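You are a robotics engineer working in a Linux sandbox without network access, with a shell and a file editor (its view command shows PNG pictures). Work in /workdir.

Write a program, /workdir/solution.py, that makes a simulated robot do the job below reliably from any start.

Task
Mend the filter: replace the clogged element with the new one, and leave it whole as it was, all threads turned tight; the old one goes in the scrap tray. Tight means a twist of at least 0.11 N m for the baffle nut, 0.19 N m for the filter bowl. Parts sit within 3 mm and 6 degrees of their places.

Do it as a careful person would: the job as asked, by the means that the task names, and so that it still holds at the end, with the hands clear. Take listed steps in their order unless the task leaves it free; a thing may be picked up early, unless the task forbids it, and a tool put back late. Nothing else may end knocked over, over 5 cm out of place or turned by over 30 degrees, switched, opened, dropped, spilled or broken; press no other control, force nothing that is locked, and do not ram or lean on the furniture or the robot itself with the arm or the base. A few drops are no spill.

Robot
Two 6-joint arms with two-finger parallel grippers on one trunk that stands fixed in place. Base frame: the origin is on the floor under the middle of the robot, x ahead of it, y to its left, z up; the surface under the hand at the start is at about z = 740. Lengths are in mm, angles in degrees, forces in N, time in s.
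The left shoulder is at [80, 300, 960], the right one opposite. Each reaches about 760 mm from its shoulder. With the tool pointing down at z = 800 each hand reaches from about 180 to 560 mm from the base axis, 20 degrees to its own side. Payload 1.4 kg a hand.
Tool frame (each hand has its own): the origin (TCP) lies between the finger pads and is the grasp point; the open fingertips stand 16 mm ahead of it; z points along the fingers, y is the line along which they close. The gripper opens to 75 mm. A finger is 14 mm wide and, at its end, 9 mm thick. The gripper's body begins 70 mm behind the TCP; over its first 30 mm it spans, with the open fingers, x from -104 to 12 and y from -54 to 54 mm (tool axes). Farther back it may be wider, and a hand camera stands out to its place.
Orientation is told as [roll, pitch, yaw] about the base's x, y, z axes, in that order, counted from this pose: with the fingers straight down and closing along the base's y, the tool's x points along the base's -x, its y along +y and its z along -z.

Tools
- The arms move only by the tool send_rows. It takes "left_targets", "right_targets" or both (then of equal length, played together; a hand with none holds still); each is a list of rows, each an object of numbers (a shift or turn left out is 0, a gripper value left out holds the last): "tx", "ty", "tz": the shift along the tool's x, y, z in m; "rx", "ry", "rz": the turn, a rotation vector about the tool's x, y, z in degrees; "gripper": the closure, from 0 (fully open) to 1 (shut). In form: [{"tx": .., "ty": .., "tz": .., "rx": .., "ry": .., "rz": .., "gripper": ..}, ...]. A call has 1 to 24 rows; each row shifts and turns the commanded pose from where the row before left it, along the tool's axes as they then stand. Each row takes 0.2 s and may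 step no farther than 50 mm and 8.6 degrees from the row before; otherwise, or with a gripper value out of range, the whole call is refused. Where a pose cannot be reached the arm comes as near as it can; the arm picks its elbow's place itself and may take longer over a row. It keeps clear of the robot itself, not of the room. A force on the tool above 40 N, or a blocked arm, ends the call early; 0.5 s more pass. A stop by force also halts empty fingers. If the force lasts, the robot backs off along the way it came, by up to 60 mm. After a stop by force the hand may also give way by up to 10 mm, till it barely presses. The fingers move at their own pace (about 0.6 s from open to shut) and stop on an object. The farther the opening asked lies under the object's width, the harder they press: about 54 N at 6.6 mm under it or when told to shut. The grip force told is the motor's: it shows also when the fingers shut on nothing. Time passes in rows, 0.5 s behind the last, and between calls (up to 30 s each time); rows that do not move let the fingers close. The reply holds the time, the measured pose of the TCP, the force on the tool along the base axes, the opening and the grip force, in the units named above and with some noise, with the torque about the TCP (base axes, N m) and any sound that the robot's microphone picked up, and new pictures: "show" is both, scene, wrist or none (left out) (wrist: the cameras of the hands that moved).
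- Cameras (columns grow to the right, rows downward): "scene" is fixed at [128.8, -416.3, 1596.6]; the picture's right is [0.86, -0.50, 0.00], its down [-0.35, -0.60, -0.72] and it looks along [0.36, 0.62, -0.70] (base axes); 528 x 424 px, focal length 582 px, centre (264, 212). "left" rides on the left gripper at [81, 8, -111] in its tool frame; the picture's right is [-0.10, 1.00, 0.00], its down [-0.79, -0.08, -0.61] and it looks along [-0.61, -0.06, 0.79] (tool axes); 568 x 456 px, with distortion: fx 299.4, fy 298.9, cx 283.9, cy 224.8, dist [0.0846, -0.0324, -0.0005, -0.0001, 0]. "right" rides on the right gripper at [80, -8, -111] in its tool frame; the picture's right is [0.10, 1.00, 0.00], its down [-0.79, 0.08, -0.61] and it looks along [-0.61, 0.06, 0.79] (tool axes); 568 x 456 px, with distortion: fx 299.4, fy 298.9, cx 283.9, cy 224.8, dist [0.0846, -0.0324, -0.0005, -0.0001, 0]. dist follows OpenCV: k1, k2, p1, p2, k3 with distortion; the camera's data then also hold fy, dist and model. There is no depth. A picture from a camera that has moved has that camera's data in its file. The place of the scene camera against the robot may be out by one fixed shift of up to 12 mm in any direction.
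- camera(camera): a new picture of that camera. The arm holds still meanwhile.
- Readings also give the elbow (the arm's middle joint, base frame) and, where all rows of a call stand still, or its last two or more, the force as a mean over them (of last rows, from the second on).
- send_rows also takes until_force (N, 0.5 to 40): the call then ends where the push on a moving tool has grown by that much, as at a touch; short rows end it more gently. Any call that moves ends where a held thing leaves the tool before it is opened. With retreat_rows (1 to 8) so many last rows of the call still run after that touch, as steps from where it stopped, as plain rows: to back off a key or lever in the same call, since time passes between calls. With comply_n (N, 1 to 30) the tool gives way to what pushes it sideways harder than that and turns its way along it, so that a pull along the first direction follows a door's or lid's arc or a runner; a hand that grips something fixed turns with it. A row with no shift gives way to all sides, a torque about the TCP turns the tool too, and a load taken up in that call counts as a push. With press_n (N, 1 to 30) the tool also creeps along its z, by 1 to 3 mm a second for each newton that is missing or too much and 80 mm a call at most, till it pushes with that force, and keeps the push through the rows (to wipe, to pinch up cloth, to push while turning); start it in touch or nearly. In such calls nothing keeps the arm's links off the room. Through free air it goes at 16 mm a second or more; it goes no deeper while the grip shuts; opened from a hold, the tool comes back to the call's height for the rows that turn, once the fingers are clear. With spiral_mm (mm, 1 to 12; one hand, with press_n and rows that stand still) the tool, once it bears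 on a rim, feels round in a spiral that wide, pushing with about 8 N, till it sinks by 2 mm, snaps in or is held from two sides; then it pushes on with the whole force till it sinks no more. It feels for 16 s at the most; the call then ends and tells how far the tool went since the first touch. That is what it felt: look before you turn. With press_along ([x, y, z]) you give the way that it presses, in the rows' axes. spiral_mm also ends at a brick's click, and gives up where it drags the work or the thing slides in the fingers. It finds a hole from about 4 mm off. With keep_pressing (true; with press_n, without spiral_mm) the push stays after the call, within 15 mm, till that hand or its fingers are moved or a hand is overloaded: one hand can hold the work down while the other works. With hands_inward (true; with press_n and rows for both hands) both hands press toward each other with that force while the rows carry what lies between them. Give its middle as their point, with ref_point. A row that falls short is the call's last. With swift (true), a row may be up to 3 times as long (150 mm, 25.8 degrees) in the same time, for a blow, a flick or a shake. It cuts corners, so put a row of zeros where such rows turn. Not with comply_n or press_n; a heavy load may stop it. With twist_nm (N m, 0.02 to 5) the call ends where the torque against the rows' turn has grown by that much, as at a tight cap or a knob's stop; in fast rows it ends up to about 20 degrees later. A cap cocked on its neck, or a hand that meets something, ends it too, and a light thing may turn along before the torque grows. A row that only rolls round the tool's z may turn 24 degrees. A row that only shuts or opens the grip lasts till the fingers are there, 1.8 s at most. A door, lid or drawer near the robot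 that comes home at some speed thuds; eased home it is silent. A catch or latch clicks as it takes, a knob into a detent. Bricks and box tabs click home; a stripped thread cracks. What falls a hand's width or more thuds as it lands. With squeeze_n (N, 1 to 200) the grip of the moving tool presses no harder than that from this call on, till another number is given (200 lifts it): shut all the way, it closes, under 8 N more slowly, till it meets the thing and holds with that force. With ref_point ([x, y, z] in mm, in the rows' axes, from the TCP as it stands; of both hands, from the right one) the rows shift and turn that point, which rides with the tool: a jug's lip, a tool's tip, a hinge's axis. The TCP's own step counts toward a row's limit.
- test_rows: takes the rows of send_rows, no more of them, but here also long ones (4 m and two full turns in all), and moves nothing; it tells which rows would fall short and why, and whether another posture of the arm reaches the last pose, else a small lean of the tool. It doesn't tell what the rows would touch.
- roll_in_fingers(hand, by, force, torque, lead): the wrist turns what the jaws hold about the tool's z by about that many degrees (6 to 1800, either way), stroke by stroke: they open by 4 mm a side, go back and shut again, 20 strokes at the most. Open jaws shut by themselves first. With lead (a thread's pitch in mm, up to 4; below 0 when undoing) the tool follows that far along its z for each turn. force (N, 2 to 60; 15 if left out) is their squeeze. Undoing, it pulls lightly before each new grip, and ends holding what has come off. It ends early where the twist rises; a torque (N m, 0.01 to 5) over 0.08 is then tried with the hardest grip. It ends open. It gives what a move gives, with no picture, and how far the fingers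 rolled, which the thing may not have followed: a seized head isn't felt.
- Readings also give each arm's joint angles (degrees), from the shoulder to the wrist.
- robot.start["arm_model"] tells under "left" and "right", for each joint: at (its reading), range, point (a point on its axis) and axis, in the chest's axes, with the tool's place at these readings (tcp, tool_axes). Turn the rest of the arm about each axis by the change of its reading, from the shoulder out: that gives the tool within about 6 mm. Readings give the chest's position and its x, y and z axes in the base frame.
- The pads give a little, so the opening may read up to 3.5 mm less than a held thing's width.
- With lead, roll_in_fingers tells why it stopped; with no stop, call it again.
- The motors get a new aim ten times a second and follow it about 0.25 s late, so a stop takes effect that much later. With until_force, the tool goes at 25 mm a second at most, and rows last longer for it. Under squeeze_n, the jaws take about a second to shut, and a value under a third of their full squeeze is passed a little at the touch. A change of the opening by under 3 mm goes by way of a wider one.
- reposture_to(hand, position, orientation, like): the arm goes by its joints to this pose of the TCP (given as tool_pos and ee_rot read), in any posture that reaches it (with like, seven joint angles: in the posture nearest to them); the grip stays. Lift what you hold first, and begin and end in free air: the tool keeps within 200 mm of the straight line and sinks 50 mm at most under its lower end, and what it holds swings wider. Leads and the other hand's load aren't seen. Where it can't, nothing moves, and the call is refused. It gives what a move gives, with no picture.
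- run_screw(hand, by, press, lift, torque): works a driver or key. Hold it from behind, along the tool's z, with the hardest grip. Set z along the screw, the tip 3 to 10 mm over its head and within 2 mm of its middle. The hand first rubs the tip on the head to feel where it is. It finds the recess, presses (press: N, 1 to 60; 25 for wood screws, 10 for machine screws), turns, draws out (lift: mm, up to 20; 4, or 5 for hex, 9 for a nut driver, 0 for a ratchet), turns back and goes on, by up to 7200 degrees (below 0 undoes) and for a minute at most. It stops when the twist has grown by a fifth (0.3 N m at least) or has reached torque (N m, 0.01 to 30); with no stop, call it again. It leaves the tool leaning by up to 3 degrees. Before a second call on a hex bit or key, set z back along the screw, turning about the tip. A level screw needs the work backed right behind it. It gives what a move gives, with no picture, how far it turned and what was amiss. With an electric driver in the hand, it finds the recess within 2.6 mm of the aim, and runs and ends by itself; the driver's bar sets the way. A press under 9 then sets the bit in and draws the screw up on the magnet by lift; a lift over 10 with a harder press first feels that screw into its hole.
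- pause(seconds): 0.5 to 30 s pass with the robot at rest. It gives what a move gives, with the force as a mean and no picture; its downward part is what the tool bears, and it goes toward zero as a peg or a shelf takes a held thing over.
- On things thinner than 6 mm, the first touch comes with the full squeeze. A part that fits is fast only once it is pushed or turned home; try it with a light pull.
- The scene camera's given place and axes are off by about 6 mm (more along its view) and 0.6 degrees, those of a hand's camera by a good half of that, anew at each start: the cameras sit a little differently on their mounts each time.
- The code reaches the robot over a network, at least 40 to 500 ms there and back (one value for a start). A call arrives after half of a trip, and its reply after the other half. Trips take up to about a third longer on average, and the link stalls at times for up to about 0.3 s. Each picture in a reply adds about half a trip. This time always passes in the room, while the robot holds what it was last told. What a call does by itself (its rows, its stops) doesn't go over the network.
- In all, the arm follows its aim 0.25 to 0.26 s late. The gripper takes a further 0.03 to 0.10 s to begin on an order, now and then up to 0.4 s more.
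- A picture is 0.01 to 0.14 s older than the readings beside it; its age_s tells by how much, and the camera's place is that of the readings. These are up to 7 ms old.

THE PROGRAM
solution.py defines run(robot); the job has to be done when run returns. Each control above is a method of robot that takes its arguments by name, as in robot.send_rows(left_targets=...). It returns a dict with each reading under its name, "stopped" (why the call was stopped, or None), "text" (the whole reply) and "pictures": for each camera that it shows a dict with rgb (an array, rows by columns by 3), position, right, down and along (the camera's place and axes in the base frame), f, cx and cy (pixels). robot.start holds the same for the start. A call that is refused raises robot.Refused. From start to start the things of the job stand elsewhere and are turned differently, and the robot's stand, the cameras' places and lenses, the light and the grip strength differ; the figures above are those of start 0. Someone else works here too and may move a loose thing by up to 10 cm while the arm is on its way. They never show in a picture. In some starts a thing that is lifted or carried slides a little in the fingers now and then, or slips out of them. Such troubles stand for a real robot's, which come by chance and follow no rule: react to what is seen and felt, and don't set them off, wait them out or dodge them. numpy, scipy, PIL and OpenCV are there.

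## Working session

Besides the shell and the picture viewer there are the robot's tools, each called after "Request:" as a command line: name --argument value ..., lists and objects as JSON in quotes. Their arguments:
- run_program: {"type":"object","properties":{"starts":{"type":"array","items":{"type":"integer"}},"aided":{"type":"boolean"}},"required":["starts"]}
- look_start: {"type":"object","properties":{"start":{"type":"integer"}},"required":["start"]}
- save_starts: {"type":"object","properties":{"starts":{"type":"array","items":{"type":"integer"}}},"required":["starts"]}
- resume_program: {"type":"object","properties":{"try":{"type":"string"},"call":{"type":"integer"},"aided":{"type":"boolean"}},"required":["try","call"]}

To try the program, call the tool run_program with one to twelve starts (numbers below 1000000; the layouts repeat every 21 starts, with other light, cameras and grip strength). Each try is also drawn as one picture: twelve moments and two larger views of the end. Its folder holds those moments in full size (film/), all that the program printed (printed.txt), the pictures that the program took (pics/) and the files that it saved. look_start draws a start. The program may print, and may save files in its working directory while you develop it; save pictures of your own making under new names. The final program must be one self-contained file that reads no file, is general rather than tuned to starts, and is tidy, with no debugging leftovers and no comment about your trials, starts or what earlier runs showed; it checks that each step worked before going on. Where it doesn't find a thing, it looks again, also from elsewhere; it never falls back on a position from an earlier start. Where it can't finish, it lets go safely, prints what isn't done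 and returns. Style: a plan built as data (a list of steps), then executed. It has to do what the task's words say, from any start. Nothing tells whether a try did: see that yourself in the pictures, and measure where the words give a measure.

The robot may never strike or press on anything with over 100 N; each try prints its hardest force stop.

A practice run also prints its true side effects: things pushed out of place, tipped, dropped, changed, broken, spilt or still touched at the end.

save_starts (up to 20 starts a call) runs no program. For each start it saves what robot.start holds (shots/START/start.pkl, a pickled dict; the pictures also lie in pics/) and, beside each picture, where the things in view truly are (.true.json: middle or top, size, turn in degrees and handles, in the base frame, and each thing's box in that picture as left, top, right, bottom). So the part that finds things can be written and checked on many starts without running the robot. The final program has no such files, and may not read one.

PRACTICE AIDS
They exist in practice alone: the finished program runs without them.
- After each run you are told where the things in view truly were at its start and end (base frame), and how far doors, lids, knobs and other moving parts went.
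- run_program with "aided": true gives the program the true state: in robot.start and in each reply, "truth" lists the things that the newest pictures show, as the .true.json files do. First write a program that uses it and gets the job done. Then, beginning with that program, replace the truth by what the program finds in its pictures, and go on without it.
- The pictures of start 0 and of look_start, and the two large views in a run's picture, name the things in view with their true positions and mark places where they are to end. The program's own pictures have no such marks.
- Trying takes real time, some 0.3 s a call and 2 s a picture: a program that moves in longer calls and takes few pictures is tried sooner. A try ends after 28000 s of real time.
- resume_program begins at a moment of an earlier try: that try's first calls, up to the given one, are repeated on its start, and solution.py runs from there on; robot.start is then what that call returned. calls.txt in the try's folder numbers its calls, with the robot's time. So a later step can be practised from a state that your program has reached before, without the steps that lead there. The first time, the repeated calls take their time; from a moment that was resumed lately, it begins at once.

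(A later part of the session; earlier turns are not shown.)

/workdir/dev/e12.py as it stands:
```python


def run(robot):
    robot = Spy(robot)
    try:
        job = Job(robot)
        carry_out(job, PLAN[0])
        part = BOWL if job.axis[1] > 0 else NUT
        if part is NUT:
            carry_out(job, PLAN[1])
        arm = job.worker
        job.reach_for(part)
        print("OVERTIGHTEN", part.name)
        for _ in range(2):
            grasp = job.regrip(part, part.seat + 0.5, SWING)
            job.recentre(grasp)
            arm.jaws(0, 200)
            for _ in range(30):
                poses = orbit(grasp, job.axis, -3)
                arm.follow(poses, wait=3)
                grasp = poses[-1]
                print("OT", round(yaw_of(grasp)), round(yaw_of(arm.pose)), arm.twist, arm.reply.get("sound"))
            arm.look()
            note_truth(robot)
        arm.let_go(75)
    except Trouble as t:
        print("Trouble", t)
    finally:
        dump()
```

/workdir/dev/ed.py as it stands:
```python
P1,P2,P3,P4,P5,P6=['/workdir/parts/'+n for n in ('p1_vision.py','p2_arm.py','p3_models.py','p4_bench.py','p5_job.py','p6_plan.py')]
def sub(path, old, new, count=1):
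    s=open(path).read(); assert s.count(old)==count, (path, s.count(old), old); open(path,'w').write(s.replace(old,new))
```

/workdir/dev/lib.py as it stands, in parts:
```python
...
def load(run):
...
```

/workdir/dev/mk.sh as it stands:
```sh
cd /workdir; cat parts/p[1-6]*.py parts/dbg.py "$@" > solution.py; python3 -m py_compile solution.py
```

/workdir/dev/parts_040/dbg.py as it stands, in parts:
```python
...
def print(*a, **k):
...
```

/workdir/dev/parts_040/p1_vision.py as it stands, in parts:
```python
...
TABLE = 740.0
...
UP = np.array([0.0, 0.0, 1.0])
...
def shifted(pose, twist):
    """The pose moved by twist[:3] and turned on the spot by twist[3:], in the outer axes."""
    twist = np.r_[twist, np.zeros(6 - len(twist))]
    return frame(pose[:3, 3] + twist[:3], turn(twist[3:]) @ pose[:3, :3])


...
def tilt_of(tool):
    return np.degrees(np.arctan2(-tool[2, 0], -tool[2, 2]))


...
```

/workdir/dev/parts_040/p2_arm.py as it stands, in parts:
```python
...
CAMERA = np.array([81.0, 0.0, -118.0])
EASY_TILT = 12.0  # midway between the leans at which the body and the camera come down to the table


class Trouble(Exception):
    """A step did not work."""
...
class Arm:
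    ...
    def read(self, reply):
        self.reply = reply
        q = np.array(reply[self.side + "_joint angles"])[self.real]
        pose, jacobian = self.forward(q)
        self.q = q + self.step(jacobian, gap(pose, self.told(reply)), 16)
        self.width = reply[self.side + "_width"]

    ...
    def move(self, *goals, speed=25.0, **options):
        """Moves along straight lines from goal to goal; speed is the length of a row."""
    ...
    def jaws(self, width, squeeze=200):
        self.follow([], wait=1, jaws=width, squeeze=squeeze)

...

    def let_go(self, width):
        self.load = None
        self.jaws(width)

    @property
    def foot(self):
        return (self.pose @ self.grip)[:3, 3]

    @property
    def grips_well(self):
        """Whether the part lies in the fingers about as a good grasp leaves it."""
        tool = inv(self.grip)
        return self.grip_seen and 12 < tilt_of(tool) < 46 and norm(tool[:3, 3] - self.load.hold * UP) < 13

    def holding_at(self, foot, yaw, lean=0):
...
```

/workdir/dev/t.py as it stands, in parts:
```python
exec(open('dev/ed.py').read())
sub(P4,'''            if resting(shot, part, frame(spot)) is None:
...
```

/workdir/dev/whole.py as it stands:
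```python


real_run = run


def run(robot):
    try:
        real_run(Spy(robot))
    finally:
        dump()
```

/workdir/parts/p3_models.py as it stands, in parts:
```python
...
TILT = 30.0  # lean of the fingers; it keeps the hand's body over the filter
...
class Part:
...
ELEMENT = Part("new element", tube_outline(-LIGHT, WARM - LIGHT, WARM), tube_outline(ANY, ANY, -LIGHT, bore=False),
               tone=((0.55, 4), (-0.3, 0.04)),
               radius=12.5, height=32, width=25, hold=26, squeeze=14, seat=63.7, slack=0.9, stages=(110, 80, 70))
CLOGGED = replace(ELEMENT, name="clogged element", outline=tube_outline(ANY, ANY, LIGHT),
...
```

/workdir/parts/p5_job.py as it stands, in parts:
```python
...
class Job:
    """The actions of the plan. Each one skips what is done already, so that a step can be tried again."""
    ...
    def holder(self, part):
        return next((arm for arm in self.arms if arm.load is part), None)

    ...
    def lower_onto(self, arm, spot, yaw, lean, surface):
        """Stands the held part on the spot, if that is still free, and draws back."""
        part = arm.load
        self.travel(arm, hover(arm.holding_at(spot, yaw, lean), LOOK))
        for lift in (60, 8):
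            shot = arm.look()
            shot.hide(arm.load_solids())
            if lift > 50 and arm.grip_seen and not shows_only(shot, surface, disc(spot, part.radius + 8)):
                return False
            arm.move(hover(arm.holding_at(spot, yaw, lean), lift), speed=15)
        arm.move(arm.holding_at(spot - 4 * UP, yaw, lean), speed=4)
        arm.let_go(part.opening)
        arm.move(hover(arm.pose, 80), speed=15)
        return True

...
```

```bash
cd /workdir && python3 - <<'E'
exec(open('dev/ed.py').read())
sub(P2,'''EASY_TILT = 12.0  # midway between the leans at which the body and the camera come down to the table
''','''EASY_TILT = 12.0  # midway between the leans at which the body and the camera come down to the table
LOWEST_GRIP = 86.0  # a tool that is any lower over the filter has its fingertips in the socket
''')
sub(P2,'''    def let_go(self, width):
        self.load = None
        self.jaws(width)
''','''    def let_go(self, width):
        """Opens the fingers; where something is in their way, they ease off and rise before they open further."""
        self.load = None
        self.jaws(width)
        if self.width < width - 8:
            self.move(shifted(self.pose, 14 * UP), speed=5, jaws=self.width)
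            self.jaws(width)
''')
sub(P2,'''        tool = inv(self.grip)
        return self.grip_seen and 12 < tilt_of(tool) < 46 and norm(tool[:3, 3] - self.load.hold * UP) < 13
''','''        tool, part = inv(self.grip), self.load
        return (self.grip_seen and 12 < tilt_of(tool) < 46 and norm(tool[:3, 3] - part.hold * UP) < 13
                and part.seat + tool[2, 3] > LOWEST_GRIP)
''')
sub(P3,"hold=26,","hold=27,")
E
cat dev/res.sh; cat dev/cp.py; cat dev/steps.py; ls runs/042_start130/*.pkl | xargs -n1 basename | tr '\n' ' '
```

```text
# res.sh rundir checkpoint : make a program that resumes at a checkpoint
cd /workdir; cat > dev/e12.py <<EE


def run(robot):
    robot = Spy(robot)
    try:
        job = resume("$1/cp_$2.pkl", robot)
        first, name = "$2".split("_", 1)
        first = int(first)
        step = PLAN[first]
        k = next(i for i, a in enumerate(step.actions) if name.startswith(a.__name__))
        try:
            for action in step.actions[k:]:
                note_action(job, step, action)
                action(job, *step.parts)
        except Trouble as t:
            print("Trouble", t)
            job.recover(); job.trace()
            first -= 1
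        for step in PLAN[first + 1:${3:-99}]:
            if not carry_out(job, step):
                print("FAILED", step.name)
                break
    finally:
        dump()
EE
sh dev/mk.sh $4 dev/e12.py; grep "CHECKPOINT $2 " runs/$1/debug.txt
CP = "037_start65/cp_2_fetch_68.pkl"


def setup(robot):
    S = restore("008*/cp_nut_off.pkl", robot)
    a, place = S["a"], S["place"]
    class F: start = pickle.load(open("/workdir/shots/3/start.pkl", "rb"))
    job = Job(F)
    a.real = job.arms[1].real
    job.robot = job.arms[1].robot = robot
    job.arms[0] = job.worker = job.active = a
    a.load, a.grip = NUT, inv(tool_at(18 * UP, 0, 30))
    b = job.bench
    b.filter, b.fitted, b.spots = place, [CLOGGED], {BOWL: np.array([282., -49, 740])}
    a.sync()
    return job, a


STEPS = [("map_bench",), ("set_aside", NUT), ("take_off", CLOGGED), ("scrap", CLOGGED), ("fetch", ELEMENT), ("put_on", ELEMENT), ("leave_seated", ELEMENT),
         ("fetch", NUT), ("put_on", NUT), ("run_down", NUT), ("tighten", NUT), ("leave_seated", NUT),
         ("fetch", BOWL), ("put_on", BOWL), ("run_down", BOWL), ("tighten", BOWL), ("leave_seated", BOWL)]


def go(robot, job, first):
    for i, (name, *args) in enumerate(STEPS):
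        if i >= first:
            checkpoint(f"{i}", robot, job)
            print("=====", i, name, [x.name for x in args])
            getattr(job, name)(*args)
    job.rest(job.active)


cp_0_choose_worker.pkl cp_0_find_filter.pkl cp_0_get_ready.pkl cp_0_map_bench.pkl cp_1_set_aside.pkl cp_1_take_off.pkl cp_2_set_aside.pkl cp_2_take_off.pkl cp_3_fetch.pkl cp_3_scrap.pkl cp_3_take_off.pkl cp_4_fetch.pkl cp_4_leave_seated.pkl cp_4_put_on.pkl cp_4_take_off_misfit.pkl cp_5_fetch.pkl cp_5_fetch_223.pkl cp_5_leave_seated.pkl cp_5_put_on.pkl cp_5_run_down.pkl cp_5_take_off_misfit.pkl cp_5_take_off_misfit_223.pkl cp_5_tighten.pkl cp_6_fetch.pkl cp_6_leave_seated.pkl cp_6_put_on.pkl cp_6_run_down.pkl cp_6_take_off_misfit.pkl cp_6_tighten.pkl cp_7_finish.pkl log.pkl 
```

```bash
cd /workdir && cat > dev/deep.py <<'E'


DEEP = [2]
real_grasp, real_pick = Part.grasp, Job.pick_up


def deep_grasp(self, foot, yaw, tilt=TILT):
    pose = real_grasp(self, foot, yaw, tilt)
    return shifted(pose, -9 * UP) if self is ELEMENT and DEEP[0] and foot[2] < TABLE + 10 else pose


def deep_pick(self, part, pose):
    global LOWEST_GRIP
    real_pick(self, part, pose)
    if part is ELEMENT:
        DEEP[0] -= 1
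        print("The harness: grip", inv(self.holder(part).grip)[:3, 3], self.holder(part).grips_well)
        if DEEP[0] == 0:
            LOWEST_GRIP = 0


Part.grasp, Job.pick_up = deep_grasp, deep_pick
PLAN = PLAN[:5] + PLAN[-1:]
E
sh dev/mk.sh dev/deep.py dev/whole.py
```

```text
(no output)
```

Request:
run_program --starts '[130,134,139,133]' --aided true

```text
start 130: the program ran to its end; ended at 645 s after 246 calls; force stops 1, the hardest at 49 N; side effects: none; picture: runs/043_start130/film.png
truly, at the start (base frame, mm): element middle [571.0, 8.0, 756.0], turned 30.0 degrees; baffle nut middle [498.0, 120.0, 842.0], turned -90.0 degrees; filter bowl middle [498.0, 120.0, 844.0], turned -90.0 degrees; clogged element middle [498.0, 120.0, 820.0], turned -90.0 degrees; scrap tray top [528.0, 320.0, 744.0], turned -90.0 degrees; scrap tray middle [528.0, 320.0, 757.0], turned -90.0 degrees; feed cylinder middle [498.0, -533.0, 754.0], turned -90.0 degrees; light sensor middle [652.0, -555.0, 761.0], turned -90.0 degrees; pusher middle [588.0, -597.0, 752.0], turned -90.0 degrees
truly, at the end (base frame, mm): element middle [498.0, 120.0, 820.0], turned 43.0 degrees; baffle nut middle [387.0, 159.0, 746.0], turned -114.0 degrees; filter bowl middle [380.0, 5.0, 786.0], turned -89.0 degrees; clogged element middle [533.0, 317.0, 760.0], turned -36.0 degrees; scrap tray top [528.0, 320.0, 744.0], turned -90.0 degrees; scrap tray middle [528.0, 320.0, 757.0], turned -90.0 degrees; feed cylinder middle [498.0, -533.0, 754.0], turned -90.0 degrees
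The harness: grip [-4.87 -0.22 17.8 ] False
The harness: grip [-0.3   0.04 18.04] False
Trouble at 'take the hands away': the left arm stopped: stopped in row 5 (left hand): the force on the tool passed its limit at 49 N (the readings are from after the stop); the commanded pose is now the measured one.
The filter is mended.

start 134: the program ran to its end; ended at 566 s after 246 calls; force stops 0; side effects: none; picture: runs/043_start134/film.png
truly, at the start (base frame, mm): element middle [356.0, 65.0, 756.0], turned 172.0 degrees; baffle nut middle [437.0, -55.0, 842.0], turned -135.0 degrees; filter bowl middle [437.0, -55.0, 844.0], turned -135.0 degrees; scrap tray top [600.0, 65.0, 744.0], turned -135.0 degrees; scrap tray middle [600.0, 65.0, 757.0], turned -135.0 degrees; leaflet middle [728.0, -203.0, 873.0], turned -123.0 degrees
truly, at the end (base frame, mm): element middle [438.0, -55.0, 820.0], turned 167.0 degrees; baffle nut middle [372.0, -166.0, 746.0], turned 168.0 degrees; filter bowl middle [486.0, 138.0, 786.0], turned -100.0 degrees; clogged element middle [605.0, 58.0, 760.0], turned -84.0 degrees; scrap tray top [599.0, 65.0, 744.0], turned -135.0 degrees
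The harness: grip [-4.68  0.05 17.99] False
The harness: grip [-3.    0.06 20.42] False
The filter is mended.

start 139: the program ran to its end; ended at 656 s after 258 calls; force stops 2, the hardest at 42 N; side effects: none; picture: runs/043_start139/film.png
truly, at the start (base frame, mm): element middle [451.0, -237.0, 756.0], turned 166.0 degrees; baffle nut middle [498.0, 20.0, 842.0], turned -90.0 degrees; filter bowl middle [498.0, 20.0, 844.0], turned -90.0 degrees; clogged element middle [498.0, 20.0, 820.0], turned -90.0 degrees; scrap tray top [528.0, 220.0, 744.0], turned -90.0 degrees; scrap tray middle [528.0, 220.0, 757.0], turned -90.0 degrees; feed cylinder middle [498.0, -633.0, 754.0], turned -90.0 degrees; light sensor middle [652.0, -590.0, 761.0], turned -90.0 degrees
truly, at the end (base frame, mm): element middle [498.0, 20.0, 820.0], turned -132.0 degrees; baffle nut middle [383.0, 12.0, 746.0], turned -121.0 degrees; filter bowl middle [381.0, 159.0, 786.0], turned -61.0 degrees; clogged element middle [532.0, 227.0, 760.0], turned -97.0 degrees; scrap tray top [528.0, 220.0, 744.0], turned -90.0 degrees; scrap tray middle [528.0, 220.0, 757.0], turned -90.0 degrees
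The harness: grip [-3.33  0.07 19.44] False
The harness: grip [-6.44 -0.01 19.14] False
Trouble at 'take the hands away': the left arm stopped: stopped in row 5 (left hand): the force on the tool passed its limit at 42 N (the readings are from after the stop); the commanded pose is now the measured one.
Trouble at 'take the hands away': the left arm stopped: stopped in row 6 (left hand): the force on the tool passed its limit at 42 N (the readings are from after the stop); the commanded pose is now the measured one.
The filter is mended.

start 133: the program ran to its end; ended at 648 s after 254 calls; force stops 1, the hardest at 45 N; side effects: none; picture: runs/043_start133/film.png
truly, at the start (base frame, mm): element middle [448.0, -176.0, 756.0], turned -10.0 degrees; baffle nut middle [498.0, 70.0, 842.0], turned -90.0 degrees; filter bowl middle [498.0, 70.0, 844.0], turned -90.0 degrees; clogged element middle [498.0, 70.0, 820.0], turned -90.0 degrees; scrap tray top [528.0, 270.0, 744.0], turned -90.0 degrees; scrap tray middle [528.0, 270.0, 757.0], turned -90.0 degrees; feed cylinder middle [498.0, -583.0, 754.0], turned -90.0 degrees; light sensor middle [652.0, -605.0, 761.0], turned -90.0 degrees; pusher middle [588.0, -647.0, 752.0], turned -90.0 degrees
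truly, at the end (base frame, mm): element middle [498.0, 71.0, 820.0], turned 52.0 degrees; baffle nut middle [374.0, 62.0, 746.0], turned -125.0 degrees; filter bowl middle [382.0, 207.0, 786.0], turned -59.0 degrees; clogged element middle [527.0, 271.0, 760.0], turned -96.0 degrees; scrap tray top [528.0, 270.0, 744.0], turned -90.0 degrees; scrap tray middle [528.0, 270.0, 757.0], turned -90.0 degrees; feed cylinder middle [498.0, -583.0, 754.0], turned -90.0 degrees
The harness: grip [-3.2   0.13 20.61] False
The harness: grip [-3.45  0.1  18.24] False
Trouble at 'take the hands away': the left arm stopped: stopped in row 5 (left hand): the force on the tool passed its limit at 45 N (the readings are from after the stop); the commanded pose is now the measured one.
The filter is mended.
```

```bash
cd /workdir && for s in 130 139 133 134; do echo "## $s"; awk '/===== .*4_leave_seated/{p=1} p' runs/043_start$s/debug.txt | grep -E " p=\[|Trouble" | cut -c1-175; done
```

```text
## 130
  236 t=620.6 l p=[499.22 117.35 823.5 ] lead=[ 0.09  0.09  0.09 -0.1  -0.02  0.  ] F=[-1.0, -0.2, 1.1] T=[-0.04, 0.01, 0.0] w=27.7 g=0.1  
  237 t=623.3 l p=[499.02 117.2  825.35] lead=[-0.01 -2.43 -1.97  2.96  0.04 -0.  ] F=[3.2, -0.6, -10.4] T=[0.02, -0.08, 0.02] w=27.3 g=0.0  
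  238 t=629.5 l p=[499.16 117.66 823.72] lead=[ 0.08 -0.19 -0.07  0.21  0.06 -0.01] F=[1.2, -0.6, -0.5] T=[0.05, 0.0, 0.03] w=27.6 g=0.1  
  239 t=631.4 l p=[498.07 116.21 825.09] lead=[ 0.31 -3.18  0.42  4.15  0.44  0.92] F=[7.9, -4.1, -7.3] T=[0.39, -0.03, 0.06] w=27.7 g=0.1  
  241 t=634.0 l p=[495.22 110.92 858.3 ] lead=[-45.22 -52.89  16.04  55.5  -18.56 -41.19] F=[-1.3, 0.1, 2.5] T=[0.04, 0.11, 0.01] w=27.9 g=0.1 stopped in row 5 (left hand): th
Trouble at 'take the hands away': the left arm stopped: stopped in row 5 (left hand): the force on the tool passed its limit at 49 N (the readings are from after the stop); th
  243 t=636.9 l p=[500.74 113.21 852.15] lead=[-0.04  0.18  0.   -0.01 -0.13  0.  ] F=[-2.1, -0.1, 4.3] T=[0.07, 0.04, 0.01] w=27.9 g=0.1  ['stops so far: 1, the hardest at 49
  244 t=638.5 l p=[500.67 112.7  852.47] lead=[-0.08 -0.01  0.09 -0.1  -0.08 -0.03] F=[-0.9, 0.3, 0.0] T=[-0.01, -0.01, 0.01] w=54.9 g=0.1  ['stops so far: 1, the hardest at 4
  245 t=640.5 l p=[500.93 111.14 851.41] lead=[-0.29  1.03 -0.79  0.88 -0.45 -0.69] F=[-1.6, 0.8, -0.7] T=[0.02, -0.02, 0.05] w=54.9 g=0.0  ['stops so far: 1, the hardest at 4
  246 t=645.0 l p=[234.71 357.12 998.84] lead=[ 0.26 -0.44 -0.81  0.75 -0.52  0.2 ] F=[0.4, -0.7, -1.6] T=[0.0, -0.01, 0.01] w=54.9 g=0.1  ['stops so far: 1, the hardest at 49
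## 139
  243 t=613.9 l p=[496.19  17.89 822.65] lead=[-0.01  0.1  -0.03 -0.01 -0.08  0.  ] F=[-0.4, 0.0, 0.2] T=[0.0, -0.03, 0.01] w=27.8 g=0.2  
  244 t=616.1 l p=[496.11  17.59 823.88] lead=[-0.03 -2.21 -2.21  3.04 -0.02 -0.06] F=[2.1, -0.9, -7.9] T=[0.05, -0.05, 0.02] w=27.4 g=0.0  
  245 t=622.2 l p=[495.8   17.44 822.85] lead=[-0.03 -0.09 -0.07  0.11  0.01  0.04] F=[1.9, -0.8, -1.3] T=[0.05, -0.01, 0.0] w=27.9 g=0.0  
  246 t=624.0 l p=[494.88  17.09 823.79] lead=[ 0.51 -3.35  1.26  2.99  0.61  0.96] F=[7.2, -4.8, -5.0] T=[0.36, 0.15, -0.14] w=27.9 g=0.1  
  248 t=626.4 l p=[494.64  17.95 821.09] lead=[-53.35 -66.29  31.53  51.22 -19.4  -42.01] F=[1.6, -0.2, -4.8] T=[-0.03, -0.12, 0.09] w=27.5 g=0.0 stopped in row 5 (left hand):
Trouble at 'take the hands away': the left arm stopped: stopped in row 5 (left hand): the force on the tool passed its limit at 42 N (the readings are from after the stop); th
  250 t=629.7 l p=[495.55  18.88 820.33] lead=[ 0.01 -0.05  0.    0.07 -0.02 -0.03] F=[0.8, -0.3, -0.9] T=[0.01, -0.02, 0.04] w=27.5 g=0.2  ['stops so far: 1, the hardest at 4
  251 t=635.8 l p=[495.52  18.81 820.26] lead=[-0.01 -0.01  0.    0.01  0.   -0.  ] F=[-0.5, -0.4, 0.5] T=[0.03, -0.01, 0.05] w=27.7 g=0.0  ['stops so far: 1, the hardest at 4
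  252 t=637.9 l p=[496.76  20.77 820.71] lead=[ -0.31   1.37  -0.95   0.39  -5.29 -13.99] F=[-3.7, -2.6, 0.8] T=[0.28, -0.09, 2.5] w=27.8 g=0.0  ['stops so far: 1, the hardest
  253 t=639.8 l p=[493.97  19.64 822.5 ] lead=[-50.88 -64.34  28.01  55.42  -9.52 -31.52] F=[2.9, -0.5, -6.8] T=[-0.24, 0.0, 0.02] w=27.8 g=0.1 stopped in row 6 (left hand): t
Trouble at 'take the hands away': the left arm stopped: stopped in row 6 (left hand): the force on the tool passed its limit at 42 N (the readings are from after the stop); th
  255 t=643.0 l p=[495.48  20.16 821.22] lead=[-0.02  0.01 -0.04  0.06 -0.08 -0.06] F=[2.1, -0.3, -1.0] T=[-0.01, 0.05, 0.0] w=27.8 g=0.1  ['stops so far: 2, the hardest at 42
  256 t=649.1 l p=[495.57  19.89 821.26] lead=[-0.01 -0.03  0.06 -0.02  0.   -0.13] F=[-0.6, 1.3, 0.7] T=[-0.18, 0.07, -0.02] w=29.0 g=0.1  ['stops so far: 2, the hardest at 4
  257 t=650.9 l p=[493.47  14.01 823.92] lead=[-0.62  1.56 -0.95  0.96  0.07 -1.01] F=[-4.0, 0.8, 0.6] T=[-0.04, -0.05, 0.01] w=55.3 g=0.0  ['stops so far: 2, the hardest at 4
  258 t=656.0 l p=[ 236.61  354.5  1000.02] lead=[-0.5  -0.49 -0.53  0.78 -0.5  -0.63] F=[0.0, -0.6, -0.3] T=[0.02, 0.0, 0.02] w=55.3 g=0.1  ['stops so far: 2, the hardest at 
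## 133
  244 t=623.9 l p=[499.88  71.68 822.59] lead=[ 0.05  0.14  0.   -0.01  0.31  0.08] F=[0.8, 0.2, 1.5] T=[-0.16, 0.01, -0.06] w=28.0 g=0.1  
  245 t=626.1 l p=[499.86  71.67 824.35] lead=[ 0.04 -2.31 -2.1   3.03  0.13  0.02] F=[2.6, -0.7, -7.3] T=[-0.13, -0.06, -0.09] w=27.1 g=0.0  
  246 t=632.2 l p=[499.51  71.34 822.92] lead=[-0.07 -0.12 -0.15  0.25 -0.05 -0.03] F=[1.8, -0.5, 1.1] T=[-0.08, -0.01, -0.03] w=27.7 g=0.0  
  247 t=634.0 l p=[498.41  70.37 824.22] lead=[ 0.43 -3.16  0.56  3.93  0.55  0.94] F=[8.2, -3.6, -5.8] T=[0.23, -0.02, -0.05] w=27.7 g=0.1  
  249 t=636.5 l p=[493.24  72.85 830.36] lead=[-49.79 -57.95  19.72  55.31 -20.39 -43.51] F=[-0.7, 0.8, 0.7] T=[-0.03, 0.0, 0.0] w=27.8 g=0.1 stopped in row 5 (left hand): the
Trouble at 'take the hands away': the left arm stopped: stopped in row 5 (left hand): the force on the tool passed its limit at 45 N (the readings are from after the stop); th
  251 t=639.2 l p=[494.68  73.79 830.49] lead=[-0.01  0.02  0.   -0.01 -0.07 -0.04] F=[-0.3, -0.5, 0.5] T=[0.02, 0.02, 0.01] w=27.8 g=0.1  ['stops so far: 1, the hardest at 45
  252 t=640.8 l p=[494.69  73.78 830.56] lead=[-0.    0.01  0.   -0.   -0.    0.  ] F=[0.0, 0.2, 1.2] T=[-0.01, -0.01, 0.02] w=54.7 g=0.0  ['stops so far: 1, the hardest at 45
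  253 t=642.8 l p=[492.79  72.73 829.52] lead=[-0.37  1.39 -1.35  1.01 -0.58 -0.84] F=[-2.0, 1.5, 0.1] T=[-0.04, -0.05, 0.04] w=54.7 g=0.1  ['stops so far: 1, the hardest at 4
  254 t=647.5 l p=[235.15 353.98 998.61] lead=[-0.26 -0.39 -0.9   0.73 -0.2  -0.5 ] F=[0.3, -0.6, -0.6] T=[0.02, 0.01, 0.04] w=54.7 g=0.0  ['stops so far: 1, the hardest at 45
## 134
  241 t=555.3 l p=[428.76 -68.19 825.56] lead=[ 0.04  0.03  0.38 -0.5   0.08 -0.08] F=[0.1, -0.2, 1.5] T=[-0.02, 0.02, -0.03] w=29.9 g=0.1  
  242 t=557.3 l p=[426.88 -66.89 835.39] lead=[ 0.02 -1.46 -1.34  0.89  0.2   0.01] F=[-0.4, 0.6, -1.3] T=[0.0, 0.02, 0.02] w=29.8 g=0.1  
  243 t=558.6 l p=[426.54 -67.04 834.6 ] lead=[-0.01 -0.08 -0.03  0.05  0.1  -0.  ] F=[1.3, -0.9, -1.8] T=[0.0, 0.01, 0.0] w=53.6 g=0.1  
  244 t=560.2 l p=[420.52 -59.85 845.65] lead=[ 0.08 -1.39  0.46  0.93 -0.01 -0.01] F=[2.8, -1.3, -0.5] T=[-0.02, 0.0, 0.0] w=53.6 g=0.1  
  246 t=566.0 l p=[234.47 355.56 996.38] lead=[ 0.01  0.33 -1.05  0.74 -0.5  -0.54] F=[-0.3, -2.2, -1.1] T=[0.03, 0.0, 0.03] w=53.6 g=0.0  
```

```bash
cd /workdir && python3 - <<'E'
exec(open('dev/ed.py').read())
sub(P2,'''    def let_go(self, width):
        """Opens the fingers; where something is in their way, they ease off and rise before they open further."""
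        self.load = None
        self.jaws(width)
        if self.width < width - 8:
            self.move(shifted(self.pose, 14 * UP), speed=5, jaws=self.width)
            self.jaws(width)
''','''    def let_go(self, part):
        """Opens the fingers; where they have no room for that, they first raise the part a little."""
        self.load = None
        for _ in range(3):
            self.jaws(part.opening)
            if self.width > part.width + 8:
                return
            self.move(shifted(self.pose, 10 * UP), speed=4, jaws=0, squeeze=part.squeeze)
        self.load = part
        raise Trouble(f"the fingers can't let go of the {part.name}")
''')
sub(P5,"arm.let_go(part.opening)","arm.let_go(part)",2)
E
sed -i 's/DEEP = \[2\]/DEEP = [1]/' dev/deep.py; sh dev/mk.sh dev/deep.py dev/whole.py
```

```text
(no output)
```

Request:
run_program --starts '[130,134,139,133,136,131]' --aided true

```text
start 130: the program ran to its end; ended at 607 s after 232 calls; force stops 0; side effects: none; picture: runs/044_start130/film.png
truly, at the start (base frame, mm): element middle [571.0, 8.0, 756.0], turned 30.0 degrees; baffle nut middle [498.0, 120.0, 842.0], turned -90.0 degrees; filter bowl middle [498.0, 120.0, 844.0], turned -90.0 degrees; clogged element middle [498.0, 120.0, 820.0], turned -90.0 degrees; scrap tray top [528.0, 320.0, 744.0], turned -90.0 degrees; scrap tray middle [528.0, 320.0, 757.0], turned -90.0 degrees; feed cylinder middle [498.0, -533.0, 754.0], turned -90.0 degrees; light sensor middle [652.0, -555.0, 761.0], turned -90.0 degrees; pusher middle [588.0, -597.0, 752.0], turned -90.0 degrees
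truly, at the end (base frame, mm): element middle [498.0, 120.0, 820.0], turned 45.0 degrees; baffle nut middle [388.0, 161.0, 746.0], turned -118.0 degrees; filter bowl middle [378.0, 3.0, 786.0], turned -88.0 degrees; clogged element middle [533.0, 315.0, 760.0], turned -36.0 degrees; scrap tray top [528.0, 320.0, 744.0], turned -90.0 degrees; scrap tray middle [528.0, 320.0, 757.0], turned -90.0 degrees; feed cylinder middle [498.0, -533.0, 754.0], turned -90.0 degrees
The harness: grip [-2.91 -0.18 17.82] False
The filter is mended.

start 134: the program ran to its end; ended at 529 s after 222 calls; force stops 0; side effects: none; picture: runs/044_start134/film.png
truly, at the start (base frame, mm): element middle [356.0, 65.0, 756.0], turned 172.0 degrees; baffle nut middle [437.0, -55.0, 842.0], turned -135.0 degrees; filter bowl middle [437.0, -55.0, 844.0], turned -135.0 degrees; scrap tray top [600.0, 65.0, 744.0], turned -135.0 degrees; scrap tray middle [600.0, 65.0, 757.0], turned -135.0 degrees; leaflet middle [728.0, -203.0, 873.0], turned -123.0 degrees
truly, at the end (base frame, mm): element middle [438.0, -55.0, 820.0], turned 166.0 degrees; baffle nut middle [366.0, -169.0, 746.0], turned -177.0 degrees; filter bowl middle [486.0, 136.0, 786.0], turned -103.0 degrees; clogged element middle [604.0, 56.0, 760.0], turned -93.0 degrees; scrap tray top [600.0, 65.0, 744.0], turned -135.0 degrees
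The harness: grip [-1.72 -0.05 18.36] False
The filter is mended.

start 139: the program ran to its end; ended at 582 s after 218 calls; force stops 0; side effects: none; picture: runs/044_start139/film.png
truly, at the start (base frame, mm): element middle [451.0, -237.0, 756.0], turned 166.0 degrees; baffle nut middle [498.0, 20.0, 842.0], turned -90.0 degrees; filter bowl middle [498.0, 20.0, 844.0], turned -90.0 degrees; clogged element middle [498.0, 20.0, 820.0], turned -90.0 degrees; scrap tray top [528.0, 220.0, 744.0], turned -90.0 degrees; scrap tray middle [528.0, 220.0, 757.0], turned -90.0 degrees; feed cylinder middle [498.0, -633.0, 754.0], turned -90.0 degrees; light sensor middle [652.0, -590.0, 761.0], turned -90.0 degrees
truly, at the end (base frame, mm): element middle [498.0, 20.0, 820.0], turned 174.0 degrees; baffle nut middle [379.0, 8.0, 746.0], turned -125.0 degrees; filter bowl middle [381.0, 157.0, 786.0], turned -59.0 degrees; clogged element middle [537.0, 224.0, 760.0], turned -97.0 degrees; scrap tray top [528.0, 220.0, 744.0], turned -90.0 degrees; scrap tray middle [528.0, 220.0, 757.0], turned -90.0 degrees
The harness: grip [-2.94  0.17 19.5 ] False
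The filter is mended.

start 133: the program ran to its end; ended at 573 s after 222 calls; force stops 0; side effects: none; picture: runs/044_start133/film.png
truly, at the start (base frame, mm): element middle [448.0, -176.0, 756.0], turned -10.0 degrees; baffle nut middle [498.0, 70.0, 842.0], turned -90.0 degrees; filter bowl middle [498.0, 70.0, 844.0], turned -90.0 degrees; clogged element middle [498.0, 70.0, 820.0], turned -90.0 degrees; scrap tray top [528.0, 270.0, 744.0], turned -90.0 degrees; scrap tray middle [528.0, 270.0, 757.0], turned -90.0 degrees; feed cylinder middle [498.0, -583.0, 754.0], turned -90.0 degrees; light sensor middle [652.0, -605.0, 761.0], turned -90.0 degrees; pusher middle [588.0, -647.0, 752.0], turned -90.0 degrees
truly, at the end (base frame, mm): element middle [498.0, 70.0, 820.0], turned -11.0 degrees; baffle nut middle [388.0, 106.0, 746.0], turned -118.0 degrees; filter bowl middle [383.0, -50.0, 786.0], turned -88.0 degrees; clogged element middle [529.0, 274.0, 760.0], turned -95.0 degrees; scrap tray top [528.0, 270.0, 744.0], turned -90.0 degrees; scrap tray middle [528.0, 270.0, 757.0], turned -90.0 degrees; feed cylinder middle [498.0, -583.0, 754.0], turned -90.0 degrees
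The harness: grip [-1.03  0.13 20.28] False
The filter is mended.

start 136: the program ran to its end; ended at 630 s after 237 calls; force stops 0; side effects: none; picture: runs/044_start136/film.png
truly, at the start (base frame, mm): element middle [509.0, -205.0, 756.0], turned 103.0 degrees; baffle nut middle [437.0, -55.0, 842.0], turned -135.0 degrees; filter bowl middle [437.0, -55.0, 844.0], turned -135.0 degrees; clogged element middle [437.0, -55.0, 820.0], turned -135.0 degrees; scrap tray top [600.0, 65.0, 744.0], turned -135.0 degrees; leaflet middle [646.0, -319.0, 873.0], turned -129.0 degrees; scrap tray middle [600.0, 65.0, 757.0], turned -135.0 degrees; light sensor middle [115.0, -595.0, 761.0], turned -135.0 degrees
truly, at the end (base frame, mm): element middle [437.0, -56.0, 820.0], turned 106.0 degrees; baffle nut middle [360.0, 28.0, 746.0], turned -155.0 degrees; filter bowl middle [441.0, 123.0, 786.0], turned -100.0 degrees; clogged element middle [604.0, 71.0, 760.0], turned -151.0 degrees; scrap tray top [600.0, 65.0, 744.0], turned -135.0 degrees; light sensor middle [115.0, -595.0, 761.0], turned -135.0 degrees; feed cylinder middle [-24.0, -517.0, 754.0], turned -135.0 degrees; light sensor middle [69.0, -641.0, 761.0], turned -135.0 degrees; pusher middle [-6.0, -626.0, 752.0], turned -135.0 degrees
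The harness: grip [-4.41  0.28 18.76] False
The filter is mended.

start 131: the program ran to its end; ended at 580 s after 231 calls; force stops 0; side effects: none; picture: runs/044_start131/film.png
truly, at the start (base frame, mm): element middle [533.0, -249.0, 756.0], turned -97.0 degrees; baffle nut middle [498.0, 20.0, 842.0], turned -90.0 degrees; filter bowl middle [498.0, 20.0, 844.0], turned -90.0 degrees; clogged element middle [498.0, 20.0, 820.0], turned -90.0 degrees; scrap tray top [528.0, 220.0, 744.0], turned -90.0 degrees; scrap tray middle [528.0, 220.0, 757.0], turned -90.0 degrees; feed cylinder middle [498.0, -633.0, 754.0], turned -90.0 degrees; light sensor middle [652.0, -590.0, 761.0], turned -90.0 degrees; light sensor middle [652.0, -655.0, 761.0], turned -90.0 degrees
truly, at the end (base frame, mm): element middle [498.0, 19.0, 820.0], turned -96.0 degrees; baffle nut middle [376.0, 19.0, 746.0], turned -121.0 degrees; filter bowl middle [384.0, 162.0, 786.0], turned -60.0 degrees; clogged element middle [525.0, 223.0, 760.0], turned -96.0 degrees; scrap tray top [528.0, 220.0, 744.0], turned -90.0 degrees; scrap tray middle [528.0, 220.0, 757.0], turned -90.0 degrees
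Trouble at 'unscrew the bowl': the bowl stays on the filter.
The harness: grip [-1.36 -0.03 19.33] False
The filter is mended.
```

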